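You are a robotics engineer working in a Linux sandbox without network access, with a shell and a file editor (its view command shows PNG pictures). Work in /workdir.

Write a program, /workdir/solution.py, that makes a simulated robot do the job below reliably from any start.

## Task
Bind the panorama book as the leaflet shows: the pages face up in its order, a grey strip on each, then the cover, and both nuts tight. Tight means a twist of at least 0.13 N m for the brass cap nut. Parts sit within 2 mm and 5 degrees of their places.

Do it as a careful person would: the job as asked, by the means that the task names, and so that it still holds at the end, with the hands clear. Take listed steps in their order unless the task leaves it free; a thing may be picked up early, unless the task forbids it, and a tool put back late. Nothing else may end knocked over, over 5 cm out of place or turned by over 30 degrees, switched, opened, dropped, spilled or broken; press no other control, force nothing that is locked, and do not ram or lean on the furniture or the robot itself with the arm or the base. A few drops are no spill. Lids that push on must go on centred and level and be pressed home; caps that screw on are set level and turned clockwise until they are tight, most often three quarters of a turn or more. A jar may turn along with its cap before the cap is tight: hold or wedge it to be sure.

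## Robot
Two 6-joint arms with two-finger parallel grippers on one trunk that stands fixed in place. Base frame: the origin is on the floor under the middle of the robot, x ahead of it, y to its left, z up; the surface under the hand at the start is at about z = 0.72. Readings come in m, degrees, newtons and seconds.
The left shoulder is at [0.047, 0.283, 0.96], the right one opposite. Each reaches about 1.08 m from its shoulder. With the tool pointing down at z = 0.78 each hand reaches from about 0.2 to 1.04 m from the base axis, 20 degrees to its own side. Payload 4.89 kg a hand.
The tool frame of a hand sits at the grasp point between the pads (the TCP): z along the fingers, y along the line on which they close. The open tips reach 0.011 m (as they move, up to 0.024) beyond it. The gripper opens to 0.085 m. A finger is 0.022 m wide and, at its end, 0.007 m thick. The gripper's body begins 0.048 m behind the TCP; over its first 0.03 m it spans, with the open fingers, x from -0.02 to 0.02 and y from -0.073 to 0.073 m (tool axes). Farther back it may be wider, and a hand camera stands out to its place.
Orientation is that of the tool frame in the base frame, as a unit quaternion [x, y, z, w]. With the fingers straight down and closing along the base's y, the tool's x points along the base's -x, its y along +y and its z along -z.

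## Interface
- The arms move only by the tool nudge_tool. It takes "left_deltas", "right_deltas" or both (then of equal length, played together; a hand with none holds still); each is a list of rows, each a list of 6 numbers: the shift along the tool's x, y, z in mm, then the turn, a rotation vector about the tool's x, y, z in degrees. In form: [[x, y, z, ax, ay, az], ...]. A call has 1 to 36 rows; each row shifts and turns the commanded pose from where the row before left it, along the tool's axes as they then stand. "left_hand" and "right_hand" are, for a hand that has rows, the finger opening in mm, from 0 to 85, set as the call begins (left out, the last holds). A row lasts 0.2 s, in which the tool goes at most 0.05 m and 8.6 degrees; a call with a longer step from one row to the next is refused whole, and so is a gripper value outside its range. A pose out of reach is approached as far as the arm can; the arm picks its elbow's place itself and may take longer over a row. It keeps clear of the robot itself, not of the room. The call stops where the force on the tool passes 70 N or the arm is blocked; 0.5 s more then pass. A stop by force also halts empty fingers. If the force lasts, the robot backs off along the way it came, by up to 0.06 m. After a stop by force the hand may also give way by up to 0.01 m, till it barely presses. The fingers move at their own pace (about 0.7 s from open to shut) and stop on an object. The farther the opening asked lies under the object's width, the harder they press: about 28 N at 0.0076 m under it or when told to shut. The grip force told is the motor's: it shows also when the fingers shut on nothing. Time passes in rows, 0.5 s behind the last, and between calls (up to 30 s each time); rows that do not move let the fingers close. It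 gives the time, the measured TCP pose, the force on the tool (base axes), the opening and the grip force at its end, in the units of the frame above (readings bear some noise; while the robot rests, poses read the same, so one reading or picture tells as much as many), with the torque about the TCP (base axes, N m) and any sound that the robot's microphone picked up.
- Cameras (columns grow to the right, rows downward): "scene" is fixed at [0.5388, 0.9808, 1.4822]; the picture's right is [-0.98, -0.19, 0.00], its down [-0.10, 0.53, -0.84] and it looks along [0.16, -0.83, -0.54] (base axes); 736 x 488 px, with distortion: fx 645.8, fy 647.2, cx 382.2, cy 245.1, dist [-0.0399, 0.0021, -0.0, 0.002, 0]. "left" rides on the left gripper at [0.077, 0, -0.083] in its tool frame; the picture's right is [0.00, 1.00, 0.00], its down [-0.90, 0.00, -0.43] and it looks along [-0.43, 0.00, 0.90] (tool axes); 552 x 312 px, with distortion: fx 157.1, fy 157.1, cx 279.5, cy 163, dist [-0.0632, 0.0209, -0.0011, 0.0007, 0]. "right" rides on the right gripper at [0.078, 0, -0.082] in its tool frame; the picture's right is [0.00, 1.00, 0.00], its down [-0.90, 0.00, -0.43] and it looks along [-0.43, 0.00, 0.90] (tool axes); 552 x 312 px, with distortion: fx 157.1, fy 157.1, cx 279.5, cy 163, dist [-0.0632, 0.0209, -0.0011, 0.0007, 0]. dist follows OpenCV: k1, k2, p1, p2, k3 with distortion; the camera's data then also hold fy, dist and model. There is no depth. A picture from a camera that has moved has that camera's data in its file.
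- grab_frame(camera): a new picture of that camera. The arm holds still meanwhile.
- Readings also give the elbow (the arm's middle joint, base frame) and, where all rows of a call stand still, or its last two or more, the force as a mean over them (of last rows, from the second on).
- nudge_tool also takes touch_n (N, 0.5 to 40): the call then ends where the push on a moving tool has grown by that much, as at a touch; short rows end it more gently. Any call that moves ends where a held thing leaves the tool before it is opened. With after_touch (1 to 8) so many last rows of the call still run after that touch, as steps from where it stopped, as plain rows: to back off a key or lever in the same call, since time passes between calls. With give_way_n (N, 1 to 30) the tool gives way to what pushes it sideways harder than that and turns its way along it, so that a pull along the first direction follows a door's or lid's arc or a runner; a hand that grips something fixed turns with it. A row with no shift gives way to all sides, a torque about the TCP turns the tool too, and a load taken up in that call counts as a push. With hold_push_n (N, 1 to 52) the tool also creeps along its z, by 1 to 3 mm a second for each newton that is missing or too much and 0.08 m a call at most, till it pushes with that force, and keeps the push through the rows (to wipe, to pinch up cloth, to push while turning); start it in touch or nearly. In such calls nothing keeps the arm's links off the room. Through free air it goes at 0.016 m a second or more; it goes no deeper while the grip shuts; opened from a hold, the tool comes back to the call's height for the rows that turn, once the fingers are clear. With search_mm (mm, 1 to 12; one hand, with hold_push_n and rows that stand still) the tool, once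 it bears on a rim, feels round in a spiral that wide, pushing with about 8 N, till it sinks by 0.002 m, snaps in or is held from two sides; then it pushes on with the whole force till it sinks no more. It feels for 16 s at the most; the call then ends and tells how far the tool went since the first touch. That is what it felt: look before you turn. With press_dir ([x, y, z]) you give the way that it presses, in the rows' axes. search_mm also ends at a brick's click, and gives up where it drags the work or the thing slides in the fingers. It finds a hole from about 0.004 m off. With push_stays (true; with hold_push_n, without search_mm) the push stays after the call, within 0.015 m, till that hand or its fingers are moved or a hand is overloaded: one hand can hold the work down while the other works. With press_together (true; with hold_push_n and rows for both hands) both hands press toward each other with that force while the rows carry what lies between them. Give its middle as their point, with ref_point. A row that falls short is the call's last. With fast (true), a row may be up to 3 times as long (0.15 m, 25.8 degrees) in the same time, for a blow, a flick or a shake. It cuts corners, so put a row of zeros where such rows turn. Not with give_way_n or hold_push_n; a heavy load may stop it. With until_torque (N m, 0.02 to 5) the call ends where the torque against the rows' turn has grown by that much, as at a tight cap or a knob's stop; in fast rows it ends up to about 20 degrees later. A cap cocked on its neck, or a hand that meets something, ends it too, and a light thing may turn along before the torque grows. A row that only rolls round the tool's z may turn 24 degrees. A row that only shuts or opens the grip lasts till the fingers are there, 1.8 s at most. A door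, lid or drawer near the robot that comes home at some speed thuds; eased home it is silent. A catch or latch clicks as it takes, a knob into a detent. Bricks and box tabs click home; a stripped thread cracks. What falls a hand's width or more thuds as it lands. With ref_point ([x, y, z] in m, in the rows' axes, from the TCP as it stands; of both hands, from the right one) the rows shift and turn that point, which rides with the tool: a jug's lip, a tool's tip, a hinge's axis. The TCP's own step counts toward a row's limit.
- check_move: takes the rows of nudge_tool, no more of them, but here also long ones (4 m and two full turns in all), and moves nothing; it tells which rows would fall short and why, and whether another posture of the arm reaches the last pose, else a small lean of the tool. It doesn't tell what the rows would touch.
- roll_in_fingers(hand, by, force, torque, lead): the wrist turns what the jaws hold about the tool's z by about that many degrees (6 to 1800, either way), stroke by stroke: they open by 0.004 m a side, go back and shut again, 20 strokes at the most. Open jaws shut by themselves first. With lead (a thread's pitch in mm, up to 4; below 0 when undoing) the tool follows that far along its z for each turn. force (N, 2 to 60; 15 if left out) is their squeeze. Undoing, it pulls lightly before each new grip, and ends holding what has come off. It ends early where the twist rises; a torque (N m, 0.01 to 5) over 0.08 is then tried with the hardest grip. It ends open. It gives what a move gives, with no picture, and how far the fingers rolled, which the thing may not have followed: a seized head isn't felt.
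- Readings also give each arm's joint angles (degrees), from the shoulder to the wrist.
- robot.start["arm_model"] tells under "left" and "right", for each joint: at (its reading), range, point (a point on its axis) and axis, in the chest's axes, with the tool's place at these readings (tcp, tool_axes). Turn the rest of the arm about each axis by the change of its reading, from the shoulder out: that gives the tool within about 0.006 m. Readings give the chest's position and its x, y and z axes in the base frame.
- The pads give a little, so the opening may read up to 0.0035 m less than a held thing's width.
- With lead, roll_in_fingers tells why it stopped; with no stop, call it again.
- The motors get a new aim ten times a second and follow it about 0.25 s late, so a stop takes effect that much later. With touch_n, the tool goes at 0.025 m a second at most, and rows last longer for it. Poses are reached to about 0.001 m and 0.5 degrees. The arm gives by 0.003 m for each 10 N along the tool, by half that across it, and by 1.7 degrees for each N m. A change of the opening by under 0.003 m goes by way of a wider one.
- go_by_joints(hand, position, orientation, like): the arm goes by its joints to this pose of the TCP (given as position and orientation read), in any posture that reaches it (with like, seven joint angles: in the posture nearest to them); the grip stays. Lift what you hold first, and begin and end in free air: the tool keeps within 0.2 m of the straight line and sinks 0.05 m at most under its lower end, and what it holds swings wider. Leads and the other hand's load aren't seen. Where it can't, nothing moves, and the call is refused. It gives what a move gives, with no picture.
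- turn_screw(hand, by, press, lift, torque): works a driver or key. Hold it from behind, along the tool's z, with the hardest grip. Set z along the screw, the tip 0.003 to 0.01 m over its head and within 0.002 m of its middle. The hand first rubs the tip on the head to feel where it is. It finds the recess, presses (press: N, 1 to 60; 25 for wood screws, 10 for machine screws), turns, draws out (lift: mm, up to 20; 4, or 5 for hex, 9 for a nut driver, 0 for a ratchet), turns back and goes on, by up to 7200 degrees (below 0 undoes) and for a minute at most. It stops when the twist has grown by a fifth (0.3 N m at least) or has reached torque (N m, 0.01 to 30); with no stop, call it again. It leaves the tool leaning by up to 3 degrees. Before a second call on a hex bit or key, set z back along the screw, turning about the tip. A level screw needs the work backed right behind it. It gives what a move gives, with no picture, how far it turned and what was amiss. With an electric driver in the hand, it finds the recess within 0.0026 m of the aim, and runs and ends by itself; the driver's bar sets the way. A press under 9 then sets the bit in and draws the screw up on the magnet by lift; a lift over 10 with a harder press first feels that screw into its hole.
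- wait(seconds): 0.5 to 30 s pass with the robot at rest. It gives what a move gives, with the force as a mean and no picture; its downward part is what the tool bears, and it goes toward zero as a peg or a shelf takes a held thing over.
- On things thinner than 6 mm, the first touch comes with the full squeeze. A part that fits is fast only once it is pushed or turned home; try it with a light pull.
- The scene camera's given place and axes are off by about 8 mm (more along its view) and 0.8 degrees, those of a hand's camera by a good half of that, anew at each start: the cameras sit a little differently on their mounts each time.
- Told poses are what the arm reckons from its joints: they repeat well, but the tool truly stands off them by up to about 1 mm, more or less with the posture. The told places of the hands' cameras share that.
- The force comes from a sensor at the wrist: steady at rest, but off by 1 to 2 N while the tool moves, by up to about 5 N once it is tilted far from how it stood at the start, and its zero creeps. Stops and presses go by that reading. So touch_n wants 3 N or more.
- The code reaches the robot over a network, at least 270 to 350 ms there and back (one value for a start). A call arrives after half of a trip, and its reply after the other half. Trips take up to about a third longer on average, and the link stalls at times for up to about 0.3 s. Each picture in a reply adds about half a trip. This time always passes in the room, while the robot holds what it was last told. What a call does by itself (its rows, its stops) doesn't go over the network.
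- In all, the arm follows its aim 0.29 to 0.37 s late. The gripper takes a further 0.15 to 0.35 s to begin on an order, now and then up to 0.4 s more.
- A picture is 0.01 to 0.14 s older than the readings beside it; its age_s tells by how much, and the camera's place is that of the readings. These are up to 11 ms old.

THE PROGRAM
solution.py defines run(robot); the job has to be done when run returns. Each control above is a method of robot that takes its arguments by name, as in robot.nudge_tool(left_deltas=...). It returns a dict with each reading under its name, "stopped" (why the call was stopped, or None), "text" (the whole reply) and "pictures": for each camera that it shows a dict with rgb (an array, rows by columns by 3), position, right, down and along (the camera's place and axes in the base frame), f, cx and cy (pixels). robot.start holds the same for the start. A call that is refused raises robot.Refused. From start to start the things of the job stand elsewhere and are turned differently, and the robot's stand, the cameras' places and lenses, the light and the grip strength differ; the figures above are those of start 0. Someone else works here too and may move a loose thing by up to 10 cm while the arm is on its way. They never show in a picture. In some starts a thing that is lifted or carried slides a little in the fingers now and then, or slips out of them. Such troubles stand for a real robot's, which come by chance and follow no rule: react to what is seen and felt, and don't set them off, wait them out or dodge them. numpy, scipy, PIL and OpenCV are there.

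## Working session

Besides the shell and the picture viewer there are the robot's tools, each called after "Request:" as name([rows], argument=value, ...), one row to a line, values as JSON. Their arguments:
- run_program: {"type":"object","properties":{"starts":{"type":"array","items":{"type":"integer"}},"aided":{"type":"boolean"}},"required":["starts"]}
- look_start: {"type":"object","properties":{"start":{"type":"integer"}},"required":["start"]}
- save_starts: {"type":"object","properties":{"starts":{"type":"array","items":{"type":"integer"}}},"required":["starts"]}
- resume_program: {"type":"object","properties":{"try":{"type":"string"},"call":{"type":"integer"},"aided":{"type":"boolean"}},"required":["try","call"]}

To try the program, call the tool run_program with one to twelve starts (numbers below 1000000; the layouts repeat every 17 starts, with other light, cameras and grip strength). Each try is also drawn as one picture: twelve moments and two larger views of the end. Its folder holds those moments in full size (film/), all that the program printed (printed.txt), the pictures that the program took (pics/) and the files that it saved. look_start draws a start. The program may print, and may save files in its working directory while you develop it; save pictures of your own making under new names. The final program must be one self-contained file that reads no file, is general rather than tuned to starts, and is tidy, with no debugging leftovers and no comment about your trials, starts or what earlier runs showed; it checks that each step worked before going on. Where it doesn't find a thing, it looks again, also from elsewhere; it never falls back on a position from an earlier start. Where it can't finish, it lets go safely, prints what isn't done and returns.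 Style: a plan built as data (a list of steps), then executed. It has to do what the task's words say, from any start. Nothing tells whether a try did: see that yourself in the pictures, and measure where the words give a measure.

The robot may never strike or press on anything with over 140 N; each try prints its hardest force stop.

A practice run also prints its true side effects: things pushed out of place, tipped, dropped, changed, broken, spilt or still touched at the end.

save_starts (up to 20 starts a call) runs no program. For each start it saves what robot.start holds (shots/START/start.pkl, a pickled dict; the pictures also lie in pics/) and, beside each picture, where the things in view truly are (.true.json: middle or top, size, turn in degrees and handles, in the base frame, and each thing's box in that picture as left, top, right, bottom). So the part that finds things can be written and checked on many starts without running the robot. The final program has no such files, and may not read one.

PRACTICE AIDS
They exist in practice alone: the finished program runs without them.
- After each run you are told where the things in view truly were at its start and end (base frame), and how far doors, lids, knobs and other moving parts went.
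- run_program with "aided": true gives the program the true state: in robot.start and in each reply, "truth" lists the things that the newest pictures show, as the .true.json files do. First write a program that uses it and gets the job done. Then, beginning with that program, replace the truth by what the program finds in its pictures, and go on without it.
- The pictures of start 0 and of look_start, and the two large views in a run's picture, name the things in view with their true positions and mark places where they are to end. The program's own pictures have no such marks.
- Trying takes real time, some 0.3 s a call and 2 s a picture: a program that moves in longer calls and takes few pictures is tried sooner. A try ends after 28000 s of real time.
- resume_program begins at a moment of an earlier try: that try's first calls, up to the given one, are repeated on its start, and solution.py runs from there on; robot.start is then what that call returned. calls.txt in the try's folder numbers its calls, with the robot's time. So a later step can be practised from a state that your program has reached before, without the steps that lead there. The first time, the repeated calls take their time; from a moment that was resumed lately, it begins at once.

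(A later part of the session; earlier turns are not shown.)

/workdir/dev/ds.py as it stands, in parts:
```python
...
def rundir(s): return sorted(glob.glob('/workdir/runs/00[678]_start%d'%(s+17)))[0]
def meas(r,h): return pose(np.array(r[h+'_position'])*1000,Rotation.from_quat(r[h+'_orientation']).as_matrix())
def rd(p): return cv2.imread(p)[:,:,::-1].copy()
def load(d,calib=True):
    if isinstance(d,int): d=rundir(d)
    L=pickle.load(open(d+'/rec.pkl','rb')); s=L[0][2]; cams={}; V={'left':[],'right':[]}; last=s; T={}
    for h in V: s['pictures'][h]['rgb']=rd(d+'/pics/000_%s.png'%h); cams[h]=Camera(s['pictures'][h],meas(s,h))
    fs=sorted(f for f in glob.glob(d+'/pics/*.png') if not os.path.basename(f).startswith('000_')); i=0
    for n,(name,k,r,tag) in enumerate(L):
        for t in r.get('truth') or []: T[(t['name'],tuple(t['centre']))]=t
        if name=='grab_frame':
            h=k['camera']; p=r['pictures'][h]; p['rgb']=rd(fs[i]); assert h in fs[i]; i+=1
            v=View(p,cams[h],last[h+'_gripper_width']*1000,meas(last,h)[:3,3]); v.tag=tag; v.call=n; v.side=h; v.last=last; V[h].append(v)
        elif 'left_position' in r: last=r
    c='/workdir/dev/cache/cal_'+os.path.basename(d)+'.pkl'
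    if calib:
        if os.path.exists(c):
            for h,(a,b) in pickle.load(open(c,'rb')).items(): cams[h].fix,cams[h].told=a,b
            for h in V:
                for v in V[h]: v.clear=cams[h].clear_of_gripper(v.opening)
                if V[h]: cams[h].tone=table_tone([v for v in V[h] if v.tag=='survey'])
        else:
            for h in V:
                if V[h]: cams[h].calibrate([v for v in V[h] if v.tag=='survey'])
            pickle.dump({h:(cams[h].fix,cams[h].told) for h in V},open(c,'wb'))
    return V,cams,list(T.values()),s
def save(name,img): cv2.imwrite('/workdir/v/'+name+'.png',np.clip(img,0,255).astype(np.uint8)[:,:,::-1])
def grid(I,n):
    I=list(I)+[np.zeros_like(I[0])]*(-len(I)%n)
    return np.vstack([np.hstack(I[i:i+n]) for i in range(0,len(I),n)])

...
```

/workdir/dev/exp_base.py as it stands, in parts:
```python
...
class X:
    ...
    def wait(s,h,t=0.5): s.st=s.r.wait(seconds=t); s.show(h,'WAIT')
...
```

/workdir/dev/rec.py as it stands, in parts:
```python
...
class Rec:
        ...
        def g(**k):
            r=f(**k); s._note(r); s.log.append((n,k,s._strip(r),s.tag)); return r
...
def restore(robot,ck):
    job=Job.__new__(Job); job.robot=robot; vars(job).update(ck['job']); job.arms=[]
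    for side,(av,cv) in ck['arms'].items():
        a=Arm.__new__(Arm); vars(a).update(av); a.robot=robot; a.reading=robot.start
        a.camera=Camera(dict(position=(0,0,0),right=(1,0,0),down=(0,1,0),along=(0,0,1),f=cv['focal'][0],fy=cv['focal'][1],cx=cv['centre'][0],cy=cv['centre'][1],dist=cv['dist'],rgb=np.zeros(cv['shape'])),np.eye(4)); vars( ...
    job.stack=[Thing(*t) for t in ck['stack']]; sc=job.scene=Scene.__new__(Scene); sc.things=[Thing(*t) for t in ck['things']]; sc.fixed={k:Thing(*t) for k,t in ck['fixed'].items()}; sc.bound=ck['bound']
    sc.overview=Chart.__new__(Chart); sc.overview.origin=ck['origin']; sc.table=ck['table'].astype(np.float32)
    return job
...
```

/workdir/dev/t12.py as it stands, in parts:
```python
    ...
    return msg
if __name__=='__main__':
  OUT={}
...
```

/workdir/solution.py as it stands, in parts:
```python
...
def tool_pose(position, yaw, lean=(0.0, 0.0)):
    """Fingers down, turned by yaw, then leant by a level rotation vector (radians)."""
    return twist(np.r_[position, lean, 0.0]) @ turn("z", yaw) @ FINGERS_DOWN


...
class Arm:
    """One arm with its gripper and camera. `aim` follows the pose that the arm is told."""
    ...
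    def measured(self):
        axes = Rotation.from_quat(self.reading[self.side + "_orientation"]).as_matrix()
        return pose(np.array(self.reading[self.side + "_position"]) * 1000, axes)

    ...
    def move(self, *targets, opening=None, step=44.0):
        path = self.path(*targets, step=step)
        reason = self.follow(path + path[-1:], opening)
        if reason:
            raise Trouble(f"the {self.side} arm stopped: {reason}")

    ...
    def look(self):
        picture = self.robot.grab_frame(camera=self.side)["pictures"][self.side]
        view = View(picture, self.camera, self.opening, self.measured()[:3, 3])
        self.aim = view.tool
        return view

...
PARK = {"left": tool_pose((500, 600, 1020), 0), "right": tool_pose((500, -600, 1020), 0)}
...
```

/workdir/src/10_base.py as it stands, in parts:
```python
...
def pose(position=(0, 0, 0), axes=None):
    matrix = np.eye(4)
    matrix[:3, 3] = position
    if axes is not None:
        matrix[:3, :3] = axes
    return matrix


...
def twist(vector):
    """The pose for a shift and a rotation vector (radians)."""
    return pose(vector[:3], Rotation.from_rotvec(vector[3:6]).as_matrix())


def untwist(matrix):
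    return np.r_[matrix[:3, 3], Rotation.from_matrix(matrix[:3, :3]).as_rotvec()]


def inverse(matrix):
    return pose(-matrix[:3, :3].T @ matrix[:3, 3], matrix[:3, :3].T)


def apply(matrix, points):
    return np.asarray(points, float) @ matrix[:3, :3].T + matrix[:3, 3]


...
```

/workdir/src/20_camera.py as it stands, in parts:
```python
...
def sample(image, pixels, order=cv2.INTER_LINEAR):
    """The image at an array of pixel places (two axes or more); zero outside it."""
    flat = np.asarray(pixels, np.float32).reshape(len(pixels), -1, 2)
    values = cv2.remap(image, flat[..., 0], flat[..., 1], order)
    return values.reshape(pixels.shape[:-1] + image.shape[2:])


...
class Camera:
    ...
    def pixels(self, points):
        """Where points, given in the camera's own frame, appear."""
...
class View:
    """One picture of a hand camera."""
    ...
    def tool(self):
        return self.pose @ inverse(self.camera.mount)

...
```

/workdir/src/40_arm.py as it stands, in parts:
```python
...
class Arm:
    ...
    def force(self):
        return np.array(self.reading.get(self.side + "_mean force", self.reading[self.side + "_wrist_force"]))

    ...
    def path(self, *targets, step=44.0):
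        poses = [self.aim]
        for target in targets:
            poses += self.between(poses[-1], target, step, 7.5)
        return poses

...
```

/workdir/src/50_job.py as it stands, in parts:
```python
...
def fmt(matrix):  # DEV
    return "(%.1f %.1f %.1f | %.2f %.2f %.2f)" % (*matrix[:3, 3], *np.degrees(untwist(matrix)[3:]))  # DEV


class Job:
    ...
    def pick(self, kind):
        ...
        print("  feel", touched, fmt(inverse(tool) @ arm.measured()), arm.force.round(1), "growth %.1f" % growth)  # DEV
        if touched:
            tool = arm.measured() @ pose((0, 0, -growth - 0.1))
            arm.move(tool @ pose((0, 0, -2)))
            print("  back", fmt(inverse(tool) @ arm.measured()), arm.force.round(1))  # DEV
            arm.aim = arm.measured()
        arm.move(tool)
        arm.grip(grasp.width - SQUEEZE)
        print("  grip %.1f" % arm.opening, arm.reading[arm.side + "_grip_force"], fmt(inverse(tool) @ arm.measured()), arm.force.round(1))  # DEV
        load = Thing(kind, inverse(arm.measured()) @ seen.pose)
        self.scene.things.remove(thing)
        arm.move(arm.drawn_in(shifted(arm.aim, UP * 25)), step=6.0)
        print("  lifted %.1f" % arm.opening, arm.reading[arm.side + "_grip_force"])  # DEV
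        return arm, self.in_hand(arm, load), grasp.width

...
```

View /workdir/runs/009_start2/film.png

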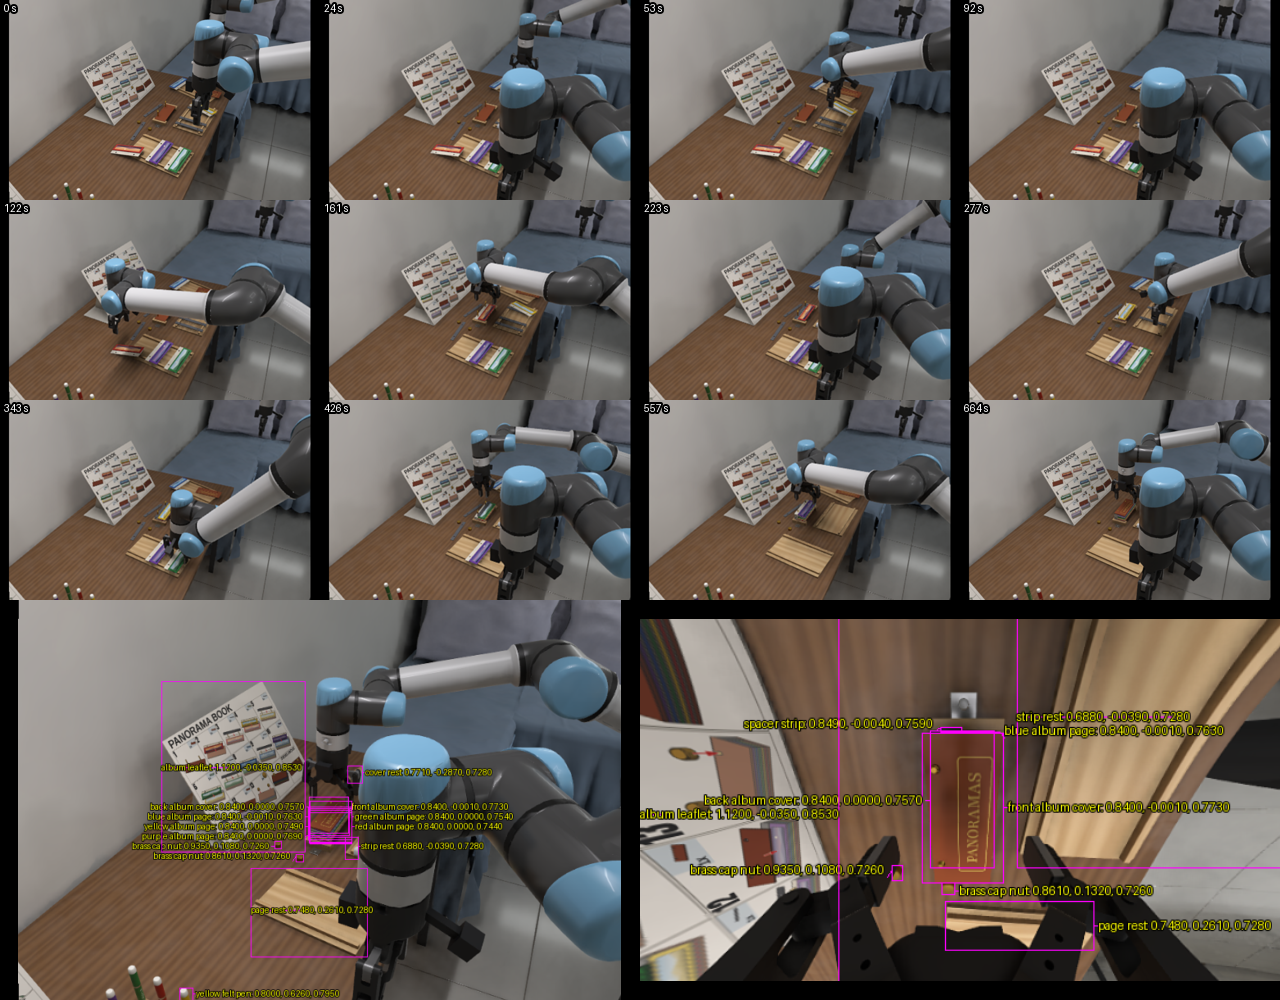

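```bash
cd /workdir/dev; cat > rl.py <<'EOF'
from ds import *
def runlog(d):
    d=d if d.startswith('/') else sorted(glob.glob('/workdir/runs/'+d+'*'))[0]
    L=pickle.load(open(d+'/rec.pkl','rb')); fs=sorted(f for f in glob.glob(d+'/pics/*.png') if not os.path.basename(f).startswith('000_'))
    idx=[n for n,l in enumerate(L) if l[0]=='grab_frame']
    return d,L,dict(zip(idx,fs))
def show(d,calls,crop=(130,430,20,312),k=2,n=3,name='a'):
    d,L,P=runlog(d); I=[]
    for c in calls:
        c=max(i for i in P if i<=c); im=cv2.resize(rd(P[c])[crop[2]:crop[3],crop[0]:crop[1]],None,fx=k,fy=k,interpolation=cv2.INTER_CUBIC)
        im=(255*(im/255.)**0.75).astype(np.uint8); cv2.putText(im,str(c),(4,18),0,0.6,(0,255,255),2); I.append(im)
    save(name,grid(I,n))
def calls(d,a,b):
    d,L,P=runlog(d)
    for n in range(a,min(b+1,len(L))):
        name,k,r,_=L[n]
        if name=='grab_frame': print(n,'look',k['camera']); continue
        h=k.get('hand') or ('left' if 'left_deltas' in k else 'right'); D=np.array(k.get(h+'_deltas',[[0]*6]))
        print(n,name[:5],h[0],len(D),D.sum(0).round(1),{a:b for a,b in k.items() if 'deltas' not in a},'t%.1f'%r['t'],(np.array(r[h+'_position'])*1000).round(1),'w%.1f g%.0f'%(r[h+'_gripper_width']*1000,r[h+'_grip_force']),r[h+'_wrist_force'],(r['stopped'] or '')[:60])
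if __name__=='__main__':
    if sys.argv[1]=='show': show(sys.argv[2],list(map(int,sys.argv[3:])))
    if sys.argv[1]=='full': show(sys.argv[2],list(map(int,sys.argv[3:])),(0,552,0,312),1.4,2)
    if sys.argv[1]=='calls': calls(sys.argv[2],int(sys.argv[3]),int(sys.argv[4]))
EOF
python3 rl.py calls 009 86 97; python3 rl.py show 009 91 93 97 145 155 259; python3 - <<'EOF'
from rl import *
d,L,P=runlog('009'); print(L[244][2]['text'][:1500])
EOF
```

```text
86 nudge l 6 [ -0.    0.2 -25.    0.    0.    0. ] {} t183.8 [694.   55.4 785. ] w16.0 g19 [0.2, 0.0, -0.7] 
87 look left
88 nudge l 16 [ 82.3 133.4 -28.2   0.3   0.9 -93.2] {} t188.6 [859.8  -0.5 814.5] w16.0 g19 [-0.1, 0.4, 0.0] 
89 look left
90 nudge l 2 [ 0.1  0.4  7.8 -0.   0.2 -0.3] {} t190.4 [860.3   0.  806.5] w16.0 g19 [0.0, -0.1, 0.5] 
91 look left
92 nudge l 36 [-0.7 -1.1 34.6 -0.   0.2  0.2] {'touch_n': 3.5} t199.1 [860.5   0.5 771.5] w16.0 g19 [0.0, 0.0, 0.8] 
93 look left
94 nudge l 1 [0. 0. 0. 0. 0. 0.] {'left_hand': 24.0} t201.2 [860.6   0.5 771.5] w24.0 g0 [0.2, 0.3, 1.0] 
95 nudge l 3 [  0.5   0.6 -49.5   0.    0.    0. ] {} t202.7 [860.6   0.1 821.3] w24.0 g0 [0.0, 0.5, -0.5] 
96 nudge l 1 [0. 0. 0. 0. 0. 0.] {'left_hand': 85.0} t204.9 [860.6   0.2 821.2] w85.1 g0 [0.2, -0.1, -0.3] 
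97 look left
t: 492.4
left_position: [0.9074, 0.1638, 0.7443]
left_orientation: [0.732, -0.681, -0.001, 0.002]
left_wrist_force: [-0.3, 0.5, 0.9]
left_ft_torque: [-0.06, 0.0, 0.0]
left_gripper_width: 0.0259
left_grip_force: 0.0
left_joint angles: [8.1, 70.6, 0.0, 36.3, 106.7, 89.9, 102.2]
left_elbow: [0.456, 0.3571, 1.1011]
right_position: [0.4977, -0.6003, 1.0177]
right_orientation: [0.002, 1.0, 0.0, 0.0]
right_wrist_force: [0.3, -0.9, -0.3]
right_ft_torque: [0.1, 0.05, 0.01]
right_gripper_width: 0.0851
right_grip_force: 0.0
right_joint angles: [-38.8, -2.4, 0.0, 110.9, 108.6, 90.0, -38.6]
right_elbow: [0.0511, -0.4039, 1.3851]
left joints allow a turn about the tool's z of: [270.0, -70.0]
chest position: [-0.0, 0.0002, 0.96]
chest axes: [[1.0, 0.0, 0.0], [0.0, 1.0, 0.0], [0.0, 0.0, 1.0]]
stopped in row 14 (left hand): the force on the tool changed by as much as was asked; the commanded pose now lies on the row's line, as far along as the tool got
```

View /workdir/v/a.png

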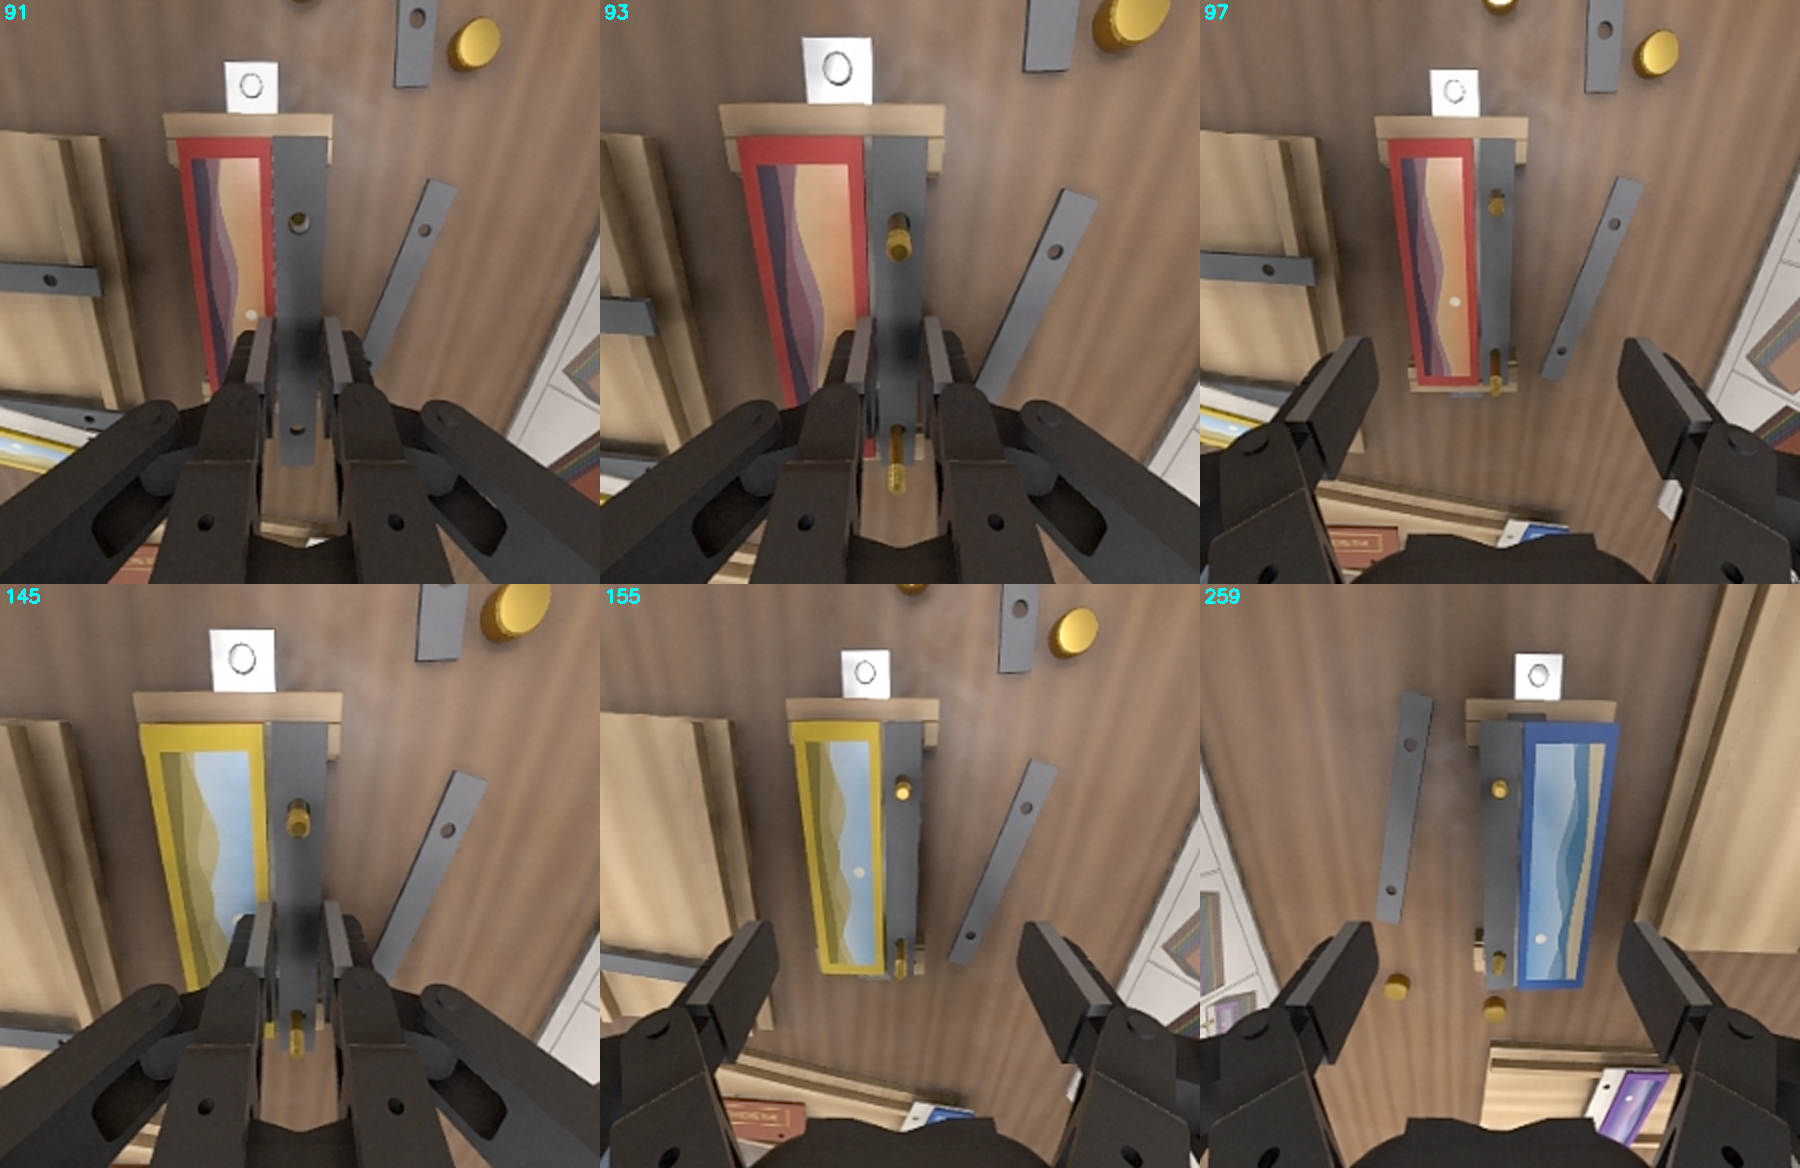

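```bash
cd /workdir/dev; cat >> rl.py <<'EOF'
def ckload(d,call=None):
    C=pickle.load(open(d+'/ck.pkl','rb')); n=max([k for k in C if call is None or k<=call] or [min(C)]); return n,pickle.loads(C[n])
_ns={}; exec(open('/workdir/dev/rec.py').read().split('_CK={}')[1].split('_run=run')[0],globals())
class FakeRobot: pass
def jobat(d,call=None):
    d,L,P=runlog(d); n,ck=ckload(d,call); r=FakeRobot(); r.start=L[0][2]; job=restore(r,ck); cams={a.side:a.camera for a in job.arms}
    def view(c):
        h=L[c][1]['camera']; p=dict(L[c][2]['pictures'][h]); p['rgb']=rd(P[c]); last=next(L[i][2] for i in range(c,-1,-1) if 'left_position' in L[i][2])
        v=View(p,cams[h],last[h+'_gripper_width']*1000,meas(last,h)[:3,3]); v.call=c; v.side=h; return v
    return job,view,L,P
EOF
python3 - <<'EOF'
from rl import *
job,view,L,P=jobat('009')
for h in ('left',):
    cmd=meas(L[0][2],h); 
    for n,(name,k,r,_) in enumerate(L[:245]):
        if name=='nudge_tool' and h+'_deltas' in k:
            D=np.array(k[h+'_deltas']); prev=cmd
            for row in D:
                if np.abs(row).max()>0.01: lastrow=(cmd[:3,:3]@row[:3])
                cmd=cmd@twist(np.r_[row[:3],np.radians(row[3:])])
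            m=meas(r,h); mv=(cmd-prev)[:3,3]
            if 56<n<100 or 136<n<156: print(n,'move',mv.round(1),'last',lastrow.round(1),'err',(m-cmd)[:3,3].round(2),np.degrees(untwist(m@inverse(cmd))[3:]).round(2))
        if name=='grab_frame' and k['camera']==h and (56<n<100 or 136<n<156):
            v=view(n); print('      pic err',(v.tool-cmd)[:3,3].round(2),np.degrees(untwist(v.tool@inverse(cmd))[3:]).round(2))
I=[]
for c in (91,68,253):
    v=view(c); im=v.rgb*1.5; im[...,2]+=90*(1-v.clear); I.append(cv2.resize(im[100:312,190:370],None,fx=3.3,fy=3.3,interpolation=cv2.INTER_CUBIC))
save('a',grid(I,3))
EOF
```

```text
57 move [-43.   52.4 -34.4] last [-21.5  26.2 -17.2] err [1.49 0.1  0.05] [ 0.1   0.01 -0.32]
      pic err [ 1.13 -0.52  0.04] [ 0.15  0.03 -0.3 ]
59 move [ -2.3   0.3 -10.1] last [ -2.3   0.3 -10.1] err [ 1.04 -0.49  0.01] [ 0.2   0.18 -0.42]
60 move [ -4.6   0.4 -19.5] last [-0.2  0.  -0.9] err [ 1.88 -0.34  0.16] [ 0.2   0.18 -0.42]
61 move [0. 0. 0.] last [-0.2  0.  -0.9] err [ 1.78 -0.34  0.16] [ 0.2   0.18 -0.42]
62 move [0. 0. 0.] last [-0.2  0.  -0.9] err [ 1.78 -0.34  0.26] [0.14 0.18 0.05]
63 move [-0.   0.1 25. ] last [-0.  0.  5.] err [ 1.39 -0.41  0.36] [0.14 0.18 0.05]
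      pic err [ 0.85 -0.83  0.32] [0.14 0.24 0.13]
65 move [ -41.8 -311.2   30.1] last [  0.   -0.  -10.5] err [ 0.68 -0.37 -0.61] [-0.2  -0.21  0.07]
      pic err [ 0.09 -0.79 -0.31] [-0.31 -0.17  0.11]
67 move [ 1.5 -0.2 -8. ] last [ 1.5 -0.2 -8. ] err [ 0.26 -0.01  0.01] [ 0.13 -0.23 -0.36]
      pic err [-0.07 -0.11 -0.42] [-0.01 -0.2  -0.28]
69 move [  0.   -0.6 -34.2] last [ 0. -0. -1.] err [ 0.22  0.3  -0.87] [ 0.35 -0.34 -0.27]
70 move [ 0.  -0.1 -5.9] last [ 0. -0. -1.] err [ 0.31  0.61 -1.3 ] [ 0.35 -0.34 -0.27]
      pic err [-0.35  0.58 -0.9 ] [ 0.26 -0.24 -0.18]
72 move [0. 0. 0.] last [ 0. -0. -1.] err [ 0.31  0.71 -1.3 ] [ 0.11  0.23 -0.27]
73 move [ 0.2  0.3 55.2] last [ 0.1  0.1 27.6] err [ 0.18  0.25 -1.3 ] [ 0.11  0.07 -0.27]
74 move [0. 0. 0.] last [ 0.1  0.1 27.6] err [ 0.18  0.25 -1.3 ] [ 0.11  0.07 -0.27]
      pic err [-0.47  0.15 -1.06] [ 0.01  0.09 -0.18]
76 move [-201.3    2.2    0.4] last [-15.5   0.2   0. ] err [ 0.43  1.15 -1.48] [-0.11 -0.25 -0.43]
      pic err [ 0.23  0.71 -1.21] [-0.17 -0.1  -0.37]
78 move [  5.2 109.9   0.8] last [ 1.7 36.6  0.3] err [ 0.18  1.05 -0.97] [ 0.17 -0.22 -0.05]
      pic err [-0.1   0.69 -1.04] [ 0.18 -0.13 -0.06]
80 move [ 49.5 -58.1 -27.4] last [ 24.8 -29.1 -13.7] err [ 0.26  0.88 -1.26] [ 0.36  0.18 -0.21]
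      pic err [-0.27  0.78 -1.41] [ 0.2   0.22 -0.26]
82 move [ 0.3  0.3 -9.7] last [ 0.3  0.3 -9.7] err [ 0.4   0.86 -1.22] [0.02 0.05 0.05]
83 move [  0.1  -0.2 -20. ] last [ 0.  -0.  -0.9] err [ 0.45  0.97 -0.92] [0.02 0.05 0.05]
84 move [0. 0. 0.] last [ 0.  -0.  -0.9] err [ 0.45  0.97 -0.92] [0.02 0.05 0.05]
85 move [0. 0. 0.] last [ 0.  -0.  -0.9] err [ 0.45  0.97 -1.02] [0.02 0.05 0.05]
86 move [-0.1  0.1 25. ] last [-0.  0.  5.] err [ 0.55  1.18 -1.02] [0.02 0.05 0.05]
      pic err [-0.04  0.71 -0.87] [-0.08  0.19  0.05]
88 move [166.  -55.3  29.4] last [ 0.  0. -1.] err [ 0.35  0.59 -0.96] [ 0.24 -0.09 -0.17]
      pic err [-0.45  0.53 -1.03] [ 0.21 -0.05 -0.25]
90 move [ 0.5  0.2 -7.8] last [ 0.5  0.2 -7.8] err [ 0.35  0.91 -1.2 ] [ 0.08 -0.08 -0.04]
      pic err [ 0.24  0.85 -0.96] [ 0.04 -0.04 -0.1 ]
92 move [ -0.7  -0.3 -34.6] last [-0. -0. -1.] err [ 1.25  1.74 -1.63] [-0.08 -0.07  0.11]
      pic err [ 0.91  1.47 -1.68] [-0.12 -0.01  0.05]
94 move [0. 0. 0.] last [-0. -0. -1.] err [ 1.35  1.74 -1.63] [-0.08 -0.07  0.11]
95 move [ 0.  -0.1 49.5] last [ 0.  -0.1 24.8] err [ 1.34  1.44 -1.34] [-0.08 -0.07  0.11]
96 move [0. 0. 0.] last [ 0.  -0.1 24.8] err [ 1.34  1.54 -1.44] [-0.08 -0.07  0.11]
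      pic err [ 1.02  1.38 -1.39] [-0.12 -0.02  0.05]
98 move [-359.7  599.8  200.2] last [-21.2  37.5   7.6] err [ 2.03  1.39 -0.3 ] [ 0.11  0.09 -0.18]
137 move [0. 0. 0.] last [ 0.  0. -1.] err [ 1.59  1.86 -0.75] [0.29 0.02 0.09]
138 move [-0.  -0.1 25. ] last [-0. -0.  5.] err [ 1.5   2.14 -0.95] [0.29 0.02 0.09]
      pic err [ 0.89  2.05 -0.87] [0.19 0.1  0.1 ]
140 move [166.3  -7.7  28.9] last [ 0.  -0.  -1.4] err [ 1.34  0.82 -0.35] [-0.05 -0.01 -0.19]
      pic err [ 1.06  0.82 -0.14] [-0.08  0.01 -0.23]
142 move [ 2.1  1.3 -8. ] last [ 2.1  1.3 -8. ] err [ 1.74  0.88 -0.68] [ 0.1   0.09 -0.11]
      pic err [ 1.39  0.9  -0.84] [-0.01  0.03 -0.13]
144 move [ -0.3  -0.1 -25.2] last [-0. -0. -1.] err [ 1.95  1.37 -1.48] [ 0.09  0.02 -0.01]
      pic err [ 1.64  1.4  -1.35] [ 0.07  0.02 -0.03]
146 move [-0.   0.  28.6] last [-0.   0.  28.6] err [ 1.86  1.43 -1.35] [ 0.17  0.1  -0.01]
      pic err [ 1.6   1.35 -1.01] [ 0.07  0.04 -0.04]
148 move [ 0.9 -0.5 -2.9] last [ 0.9 -0.5 -2.9] err [ 1.81  1.29 -1.5 ] [ 0.02 -0.1  -0.36]
      pic err [ 1.38  1.42 -1.55] [-0.02 -0.1  -0.33]
150 move [  0.2  -0.1 -25.4] last [ 0. -0. -1.] err [ 1.13  1.35 -1.74] [-0.06 -0.24 -0.16]
      pic err [ 0.7   1.11 -1.76] [-0.12 -0.25 -0.12]
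152 move [0. 0. 0.] last [ 0. -0. -1.] err [ 1.13  1.35 -1.54] [-0.06 -0.24 -0.16]
153 move [ 0.2 -0.1 40.9] last [ 0.2 -0.1 40.9] err [ 0.55  1.23 -1.73] [-0.06 -0.4  -0.16]
154 move [0. 0. 0.] last [ 0.2 -0.1 40.9] err [ 0.55  1.33 -1.53] [-0.06 -0.24 -0.16]
      pic err [ 0.04  1.01 -1.46] [-0.11 -0.27 -0.11]
```

View /workdir/v/a.png

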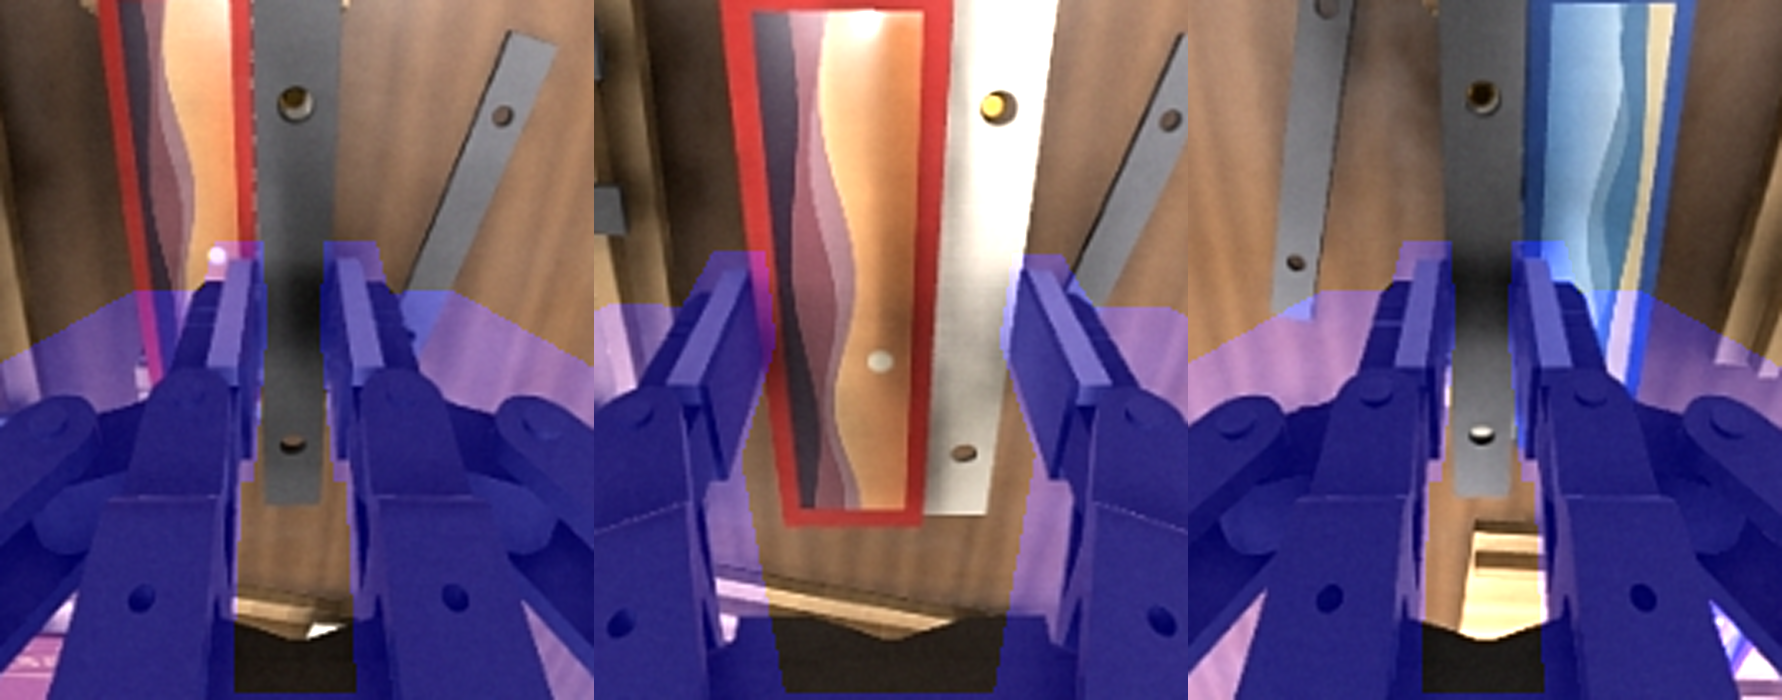

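```bash
cd /workdir/dev; python3 - <<'EOF'
from rl import *
job,view,L,P=jobat('009')
def rel(a,b):
    A,B=view(a),view(b); g=lambda v:np.clip(v.rgb.mean(2)*1.4,0,255).astype(np.uint8)
    m=(A.clear>0).astype(np.uint8); m[:,255:330]=0; m[:,:120]=0; m[:,430:]=0; m=cv2.erode(m,np.ones((11,11)))
    if 'page' in sys.argv: m[:,220:340]=0
    p=cv2.goodFeaturesToTrack(g(A),150,0.02,5,mask=m); q,st,_=cv2.calcOpticalFlowPyrLK(g(A),g(B),p,None,winSize=(11,11)); p,q=p[st[:,0]>0,0],q[st[:,0]>0,0]
    r=sample(A.camera.rays.astype(np.float32),p[None])[0]@A.pose[:3,:3].T; X=A.pose[:3,3]+r*((728-A.pose[2,3])/r[:,2:])
    f=lambda x:(B.camera.pixels(apply(inverse(B.tool@twist(x)@B.camera.mount),X))-q).ravel()
    s=least_squares(f,np.zeros(6),loss='cauchy',f_scale=0.15,x_scale=(1,1,1,.005,.005,.005))
    print(a,b,'told rel',fmt(inverse(A.tool)@B.tool),' image says extra',fmt(twist(s.x)),'res told %.2f fit %.2f'%(np.median(np.abs(f(np.zeros(6)))),np.median(np.abs(f(s.x)))),len(p))
for a,b in ((143,149),(145,151),(141,147),(89,91),(194,200),(200,206),(299,305),(305,311),(301,307),(307,313)): rel(a,b)
EOF
```

```text
143 149 told rel (0.0 0.6 0.2 | 2.82 -0.41 0.44)  image says extra (-0.4 0.1 0.1 | -0.12 0.13 -0.07) res told 0.36 fit 0.17 30
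145 151 told rel (-0.8 0.2 0.1 | 2.83 -0.44 -0.06)  image says extra (0.4 0.0 -0.0 | 0.03 -0.06 0.01) res told 0.45 fit 0.20 32
141 147 told rel (1.9 1.6 5.7 | 6.81 0.83 -0.39)  image says extra (-0.7 -0.9 0.8 | -0.72 0.79 -0.16) res told 2.58 fit 2.51 43
89 91 told rel (0.4 1.1 7.7 | -0.01 -0.00 -0.50)  image says extra (0.1 -0.2 0.4 | 0.01 -0.04 -0.01) res told 0.20 fit 0.14 35
194 200 told rel (-1.6 -0.7 -2.0 | 4.65 1.26 0.10)  image says extra (-1.1 -0.1 -0.0 | 0.04 0.44 -0.07) res told 0.78 fit 0.90 25
200 206 told rel (0.4 0.9 1.4 | -4.68 -1.37 -0.22)  image says extra (-0.6 -0.4 0.7 | 0.13 0.16 0.16) res told 0.63 fit 0.44 30
299 305 told rel (-0.4 -0.6 0.6 | 0.44 -0.21 -0.06)  image says extra (0.2 -0.2 0.2 | -0.06 -0.05 0.04) res told 0.31 fit 0.22 37
305 311 told rel (0.4 1.1 -1.0 | 2.60 -0.17 -0.88)  image says extra (-0.2 -0.1 0.1 | -0.08 0.08 -0.07) res told 0.26 fit 0.17 36
301 307 told rel (0.1 0.4 -0.3 | 0.48 -0.22 -0.04)  image says extra (0.4 -0.2 -0.1 | -0.23 -0.17 -0.04) res told 0.52 fit 0.44 23
307 313 told rel (0.1 1.0 -0.5 | 2.84 0.33 -0.45)  image says extra (-1.5 0.1 -0.1 | -0.00 0.44 0.12) res told 1.69 fit 1.60 27
```

```bash
cd /workdir; cat > dev/e1.py <<'EOF'

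def run(robot):
    L=Arm(robot,'left'); L.move(PARK['left']); a=Arm(robot,'right'); a.move(tool_pose((820,-30,930),90)); a.move(a.aim); v=a.look(); cmd=v.tool
    def go(tag,rows,**k):
        nonlocal cmd
        r=robot.nudge_tool(right_deltas=rows,**k); a.reading=r
        for row in rows: cmd=cmd@twist(np.r_[row[:3],np.radians(row[3:])])
        v=a.look(); e=inverse(cmd)@v.tool; print(tag,fmt(e),fmt(inverse(cmd)@a.measured()))
    Z=[0.]*6
    for i in range(4): go('still',[Z])
    for i in range(8): go('z0.2',[[0,0,0.2,0,0,0]])
    for i in range(8): go('z1',[[0,0,1,0,0,0]])
    for i in range(6): go('z4',[[0,0,1,0,0,0]]*4)
    for i in range(6): go('z4touch',[[0,0,1,0,0,0]]*4,touch_n=4)
    for i in range(6): go('updown',[[0,0,-6,0,0,0],Z,[0,0,3,0,0,0],[0,0,3,0,0,0]])
    for i in range(6): go('x0.3',[[0.3,0,0,0,0,0]])
    for i in range(6): go('y0.3',[[0,0.3,0,0,0,0]])
    for i in range(4): go('rz0.2',[[0,0,0,0,0,0.2]])
    for i in range(3): go('still5',[Z]*5)
    for i in range(3):
        a.reading=robot.wait(seconds=2); v=a.look(); print('wait',fmt(inverse(cmd)@v.tool))
EOF
cat src/*.py dev/e1.py dev/rec.py > solution.py
```

```text
(no output)
```

Request:
run_program(starts=[2])

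```text
start 2: the program ran to its end; ended at 123 s after 124 calls; force stops 0; side effects: none; picture: runs/010_start2/film.png
truly, at the start (base frame, m): red album page middle [0.877, 0.312, 0.74], turned 2.0 degrees; spacer strip middle [0.694, 0.055, 0.739], turned -3.0 degrees; yellow album page middle [0.677, -0.109, 0.742], turned -23.0 degrees; spacer strip middle [0.691, 0.008, 0.739], turned -3.0 degrees; green album page middle [0.661, 0.27, 0.74], turned -96.0 degrees; spacer strip middle [0.907, 0.163, 0.722], turned 94.0 degrees; blue album page middle [0.884, -0.307, 0.74], turned 76.0 degrees; spacer strip middle [0.685, -0.084, 0.739], turned -8.0 degrees; purple album page middle [0.748, 0.261, 0.74], turned -96.0 degrees; spacer strip middle [0.917, -0.016, 0.722], turned 76.0 degrees; front album cover middle [0.697, -0.283, 0.735], turned 176.0 degrees; brass cap nut middle [0.861, 0.132, 0.726], turned -73.0 degrees; brass cap nut middle [0.935, 0.108, 0.726], turned 54.0 degrees; cover rest middle [0.771, -0.287, 0.728], turned -108.0 degrees; page rest middle [0.748, 0.261, 0.728], turned -96.0 degrees; strip rest middle [0.688, -0.039, 0.728], turned -3.0 degrees
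truly, at the end (base frame, m): red album page middle [0.877, 0.312, 0.74], turned 2.0 degrees; spacer strip middle [0.694, 0.055, 0.739], turned -3.0 degrees; yellow album page middle [0.677, -0.109, 0.742], turned -23.0 degrees; spacer strip middle [0.691, 0.008, 0.739], turned -3.0 degrees; green album page middle [0.661, 0.27, 0.74], turned -96.0 degrees; spacer strip middle [0.907, 0.163, 0.722], turned 94.0 degrees; blue album page middle [0.884, -0.307, 0.74], turned 76.0 degrees; spacer strip middle [0.685, -0.084, 0.739], turned -8.0 degrees; purple album page middle [0.748, 0.261, 0.74], turned -96.0 degrees; spacer strip middle [0.917, -0.016, 0.722], turned 76.0 degrees; front album cover middle [0.697, -0.283, 0.735], turned 176.0 degrees; brass cap nut middle [0.861, 0.132, 0.726], turned -73.0 degrees; brass cap nut middle [0.935, 0.108, 0.726], turned 54.0 degrees; back album cover middle [0.84, 0.0, 0.757], turned -90.0 degrees; strip rest middle [0.688, -0.039, 0.728], turned -3.0 degrees; cover rest middle [0.771, -0.287, 0.728], turned -108.0 degrees
16 -0.13 0.16)
[120] wait (0.4 -0.9 -0.3 | 0.01 -0.01 0.18)
[122] wait (0.4 -0.9 -0.3 | 0.01 -0.02 0.18)
[124] wait (0.4 -0.9 -0.3 | 0.00 -0.01 0.18)
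 real 92 cpu 1
```

```bash
cd /workdir; cat runs/010_start2/out.txt
```

```text
[6] still (0.0 0.0 0.0 | 0.00 0.00 0.00) (0.4 1.3 -0.1 | 0.16 -0.13 -0.01)
[8] still (0.0 0.0 0.0 | 0.00 0.00 0.00) (0.4 1.3 -0.1 | 0.16 -0.13 -0.01)
[10] still (0.0 -0.0 0.0 | 0.00 0.00 0.00) (0.4 1.3 -0.1 | 0.16 -0.13 -0.01)
[12] still (0.0 0.0 0.0 | 0.00 0.00 0.00) (0.4 1.3 -0.1 | 0.16 -0.13 -0.01)
[14] z0.2 (0.0 -0.0 -0.2 | 0.00 0.00 0.00) (0.4 1.3 -0.3 | 0.16 -0.13 -0.01)
[16] z0.2 (0.0 -0.0 -0.4 | 0.00 0.00 0.00) (0.4 1.3 -0.5 | 0.16 -0.13 -0.01)
[18] z0.2 (0.0 -0.0 -0.6 | 0.00 0.00 0.00) (0.4 1.3 -0.7 | 0.16 -0.13 -0.01)
[20] z0.2 (0.1 -0.1 -0.1 | -0.00 0.01 -0.02) (0.2 1.2 0.0 | 0.16 -0.13 0.07)
[22] z0.2 (0.1 -0.1 -0.4 | 0.01 0.01 -0.02) (0.2 1.2 -0.5 | 0.16 -0.13 0.07)
[24] z0.2 (0.1 -0.1 -0.6 | 0.00 0.01 -0.02) (0.2 1.2 -0.7 | 0.16 -0.13 0.07)
[26] z0.2 (0.0 -0.1 -0.2 | 0.01 0.00 -0.02) (0.2 1.2 -0.9 | 0.16 -0.13 0.07)
[28] z0.2 (0.1 -0.2 -0.1 | 0.01 -0.01 -0.02) (0.4 1.3 -0.2 | 0.16 -0.13 0.07)
[30] z1 (0.0 -0.1 0.0 | 0.01 0.01 -0.01) (0.3 1.4 -0.1 | 0.16 -0.13 0.07)
[32] z1 (-0.1 -0.2 -0.1 | 0.01 -0.01 -0.02) (0.2 1.2 -0.1 | 0.16 -0.13 0.07)
[34] z1 (0.0 -0.3 -0.2 | -0.00 0.00 -0.00) (0.5 1.2 -0.1 | 0.16 -0.13 -0.01)
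[36] z1 (-0.1 -0.1 -0.1 | -0.00 -0.02 -0.02) (0.3 1.3 -0.2 | 0.16 -0.13 0.07)
[38] z1 (-0.2 -0.0 -0.1 | 0.01 -0.02 -0.00) (0.3 1.1 -0.3 | 0.16 -0.13 0.07)
[40] z1 (-0.1 -0.0 -0.2 | -0.00 0.01 -0.01) (0.3 1.2 -0.1 | 0.16 -0.13 0.07)
[42] z1 (-0.4 -0.3 -0.2 | -0.00 -0.01 -0.01) (0.4 1.3 -0.2 | 0.16 -0.13 0.07)
[44] z1 (-0.2 -0.1 0.0 | -0.00 0.01 0.00) (-0.0 1.2 -0.2 | 0.16 -0.13 0.07)
[46] z4 (-0.3 0.2 0.2 | 0.01 0.01 -0.00) (0.2 1.1 0.1 | 0.16 -0.13 0.07)
[48] z4 (-0.1 0.0 -0.4 | 0.03 -0.01 -0.01) (0.2 1.0 -0.3 | 0.16 -0.13 0.07)
[50] z4 (0.2 -0.4 -0.6 | -0.00 0.00 -0.02) (0.3 0.8 -0.6 | 0.16 -0.13 0.07)
[52] z4 (0.2 -0.4 -0.5 | 0.01 0.02 -0.00) (0.8 0.9 -0.5 | 0.16 -0.13 0.07)
[54] z4 (0.2 -0.4 -0.3 | 0.00 -0.01 -0.01) (0.6 0.9 -0.2 | 0.16 -0.13 0.07)
[56] z4 (0.0 -0.3 -0.6 | 0.01 -0.01 -0.02) (0.3 1.1 -0.5 | 0.16 -0.13 0.07)
[58] z4touch (0.0 -0.3 -0.6 | -0.01 -0.01 -0.01) (0.5 0.8 -0.6 | 0.16 -0.13 0.07)
[60] z4touch (0.0 -0.4 -0.6 | -0.01 0.01 -0.01) (0.1 1.0 -0.4 | 0.16 -0.13 0.07)
[62] z4touch (0.0 -0.3 0.1 | 0.01 0.01 -0.01) (0.3 1.1 0.1 | 0.16 -0.13 0.07)
[64] z4touch (-0.2 -0.2 -0.1 | -0.00 -0.01 -0.02) (0.2 0.9 0.1 | 0.16 -0.13 -0.01)
[66] z4touch (-0.1 -0.2 -0.4 | -0.01 0.00 -0.01) (0.4 0.9 -0.5 | 0.16 -0.13 0.07)
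[68] z4touch (-0.2 -0.3 -0.6 | -0.01 -0.00 -0.01) (0.1 0.8 -0.3 | 0.16 -0.13 0.07)
[70] updown (-0.3 -0.3 -0.4 | -0.01 -0.00 -0.01) (0.1 0.8 -0.3 | 0.16 -0.13 0.07)
[72] updown (0.1 -0.5 -0.5 | -0.01 -0.00 -0.01) (0.4 0.7 -0.3 | 0.16 -0.13 -0.01)
[74] updown (0.0 -0.4 -0.5 | -0.01 -0.00 -0.01) (0.3 0.7 -0.3 | 0.16 -0.13 0.07)
[76] updown (0.0 -0.4 -0.5 | -0.01 -0.00 -0.01) (0.3 0.7 -0.3 | 0.16 -0.13 0.07)
[78] updown (-0.1 -0.3 -0.5 | -0.01 -0.00 -0.01) (0.2 0.8 -0.3 | 0.16 -0.13 0.07)
[80] updown (-0.2 -0.3 -0.5 | -0.01 -0.00 -0.01) (0.2 0.9 -0.3 | 0.16 -0.13 0.07)
[82] x0.3 (0.3 -0.6 -0.3 | 0.01 -0.02 0.00) (0.9 0.6 -0.3 | 0.16 -0.13 0.07)
[84] x0.3 (-0.1 -0.6 -0.3 | 0.01 -0.02 0.00) (0.3 0.7 -0.3 | 0.16 -0.13 0.07)
[86] x0.3 (-0.4 -0.6 -0.3 | 0.01 -0.02 0.00) (-0.0 0.7 -0.3 | 0.16 -0.13 -0.01)
[88] x0.3 (0.3 -1.0 -0.1 | 0.00 -0.01 0.00) (0.5 0.4 -0.4 | 0.16 -0.13 0.07)
[90] x0.3 (-0.1 -1.0 -0.1 | -0.00 -0.01 -0.00) (0.2 0.4 -0.5 | 0.16 -0.13 0.07)
[92] x0.3 (-0.1 0.0 -0.3 | 0.00 -0.01 -0.01) (0.3 1.2 -0.2 | 0.16 -0.13 0.07)
[94] y0.3 (-0.1 -0.3 -0.3 | 0.00 -0.01 -0.00) (0.3 0.9 -0.1 | 0.16 -0.13 -0.01)
[96] y0.3 (-0.1 -0.5 -0.3 | 0.00 -0.01 -0.01) (0.3 0.6 -0.2 | 0.16 -0.13 0.07)
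[98] y0.3 (-0.1 -0.8 -0.3 | -0.00 -0.01 -0.01) (0.3 0.3 -0.2 | 0.16 -0.13 -0.01)
[100] y0.3 (0.3 -0.3 -0.2 | 0.00 -0.01 -0.01) (0.8 1.0 -0.3 | 0.16 -0.13 0.07)
[102] y0.3 (0.3 -0.5 -0.2 | 0.00 0.00 -0.01) (0.8 0.7 -0.2 | 0.16 -0.13 0.07)
[104] y0.3 (0.3 -0.8 -0.2 | -0.00 0.00 -0.01) (0.7 0.4 -0.2 | 0.16 -0.13 0.07)
[106] rz0.2 (0.3 -0.9 -0.2 | -0.00 0.00 -0.20) (0.8 0.4 -0.3 | 0.16 -0.13 -0.21)
[108] rz0.2 (0.2 -0.9 -0.3 | 0.00 -0.01 0.09) (0.7 0.5 -0.2 | 0.16 0.03 0.16)
[110] rz0.2 (0.2 -0.9 -0.3 | 0.00 -0.01 -0.11) (0.7 0.4 -0.2 | 0.16 0.03 -0.13)
[112] rz0.2 (0.4 -0.9 -0.3 | 0.00 -0.02 0.18) (0.7 0.5 -0.3 | 0.16 -0.13 0.16)
[114] still5 (0.4 -0.9 -0.3 | 0.00 -0.01 0.18) (0.7 0.5 -0.2 | 0.16 -0.13 0.16)
[116] still5 (0.4 -0.9 -0.3 | 0.01 -0.01 0.18) (0.7 0.5 -0.3 | 0.16 -0.13 0.16)
[118] still5 (0.4 -0.9 -0.3 | 0.00 -0.01 0.18) (0.7 0.5 -0.3 | 0.16 -0.13 0.16)
[120] wait (0.4 -0.9 -0.3 | 0.01 -0.01 0.18)
[122] wait (0.4 -0.9 -0.3 | 0.01 -0.02 0.18)
[124] wait (0.4 -0.9 -0.3 | 0.00 -0.01 0.18)
```

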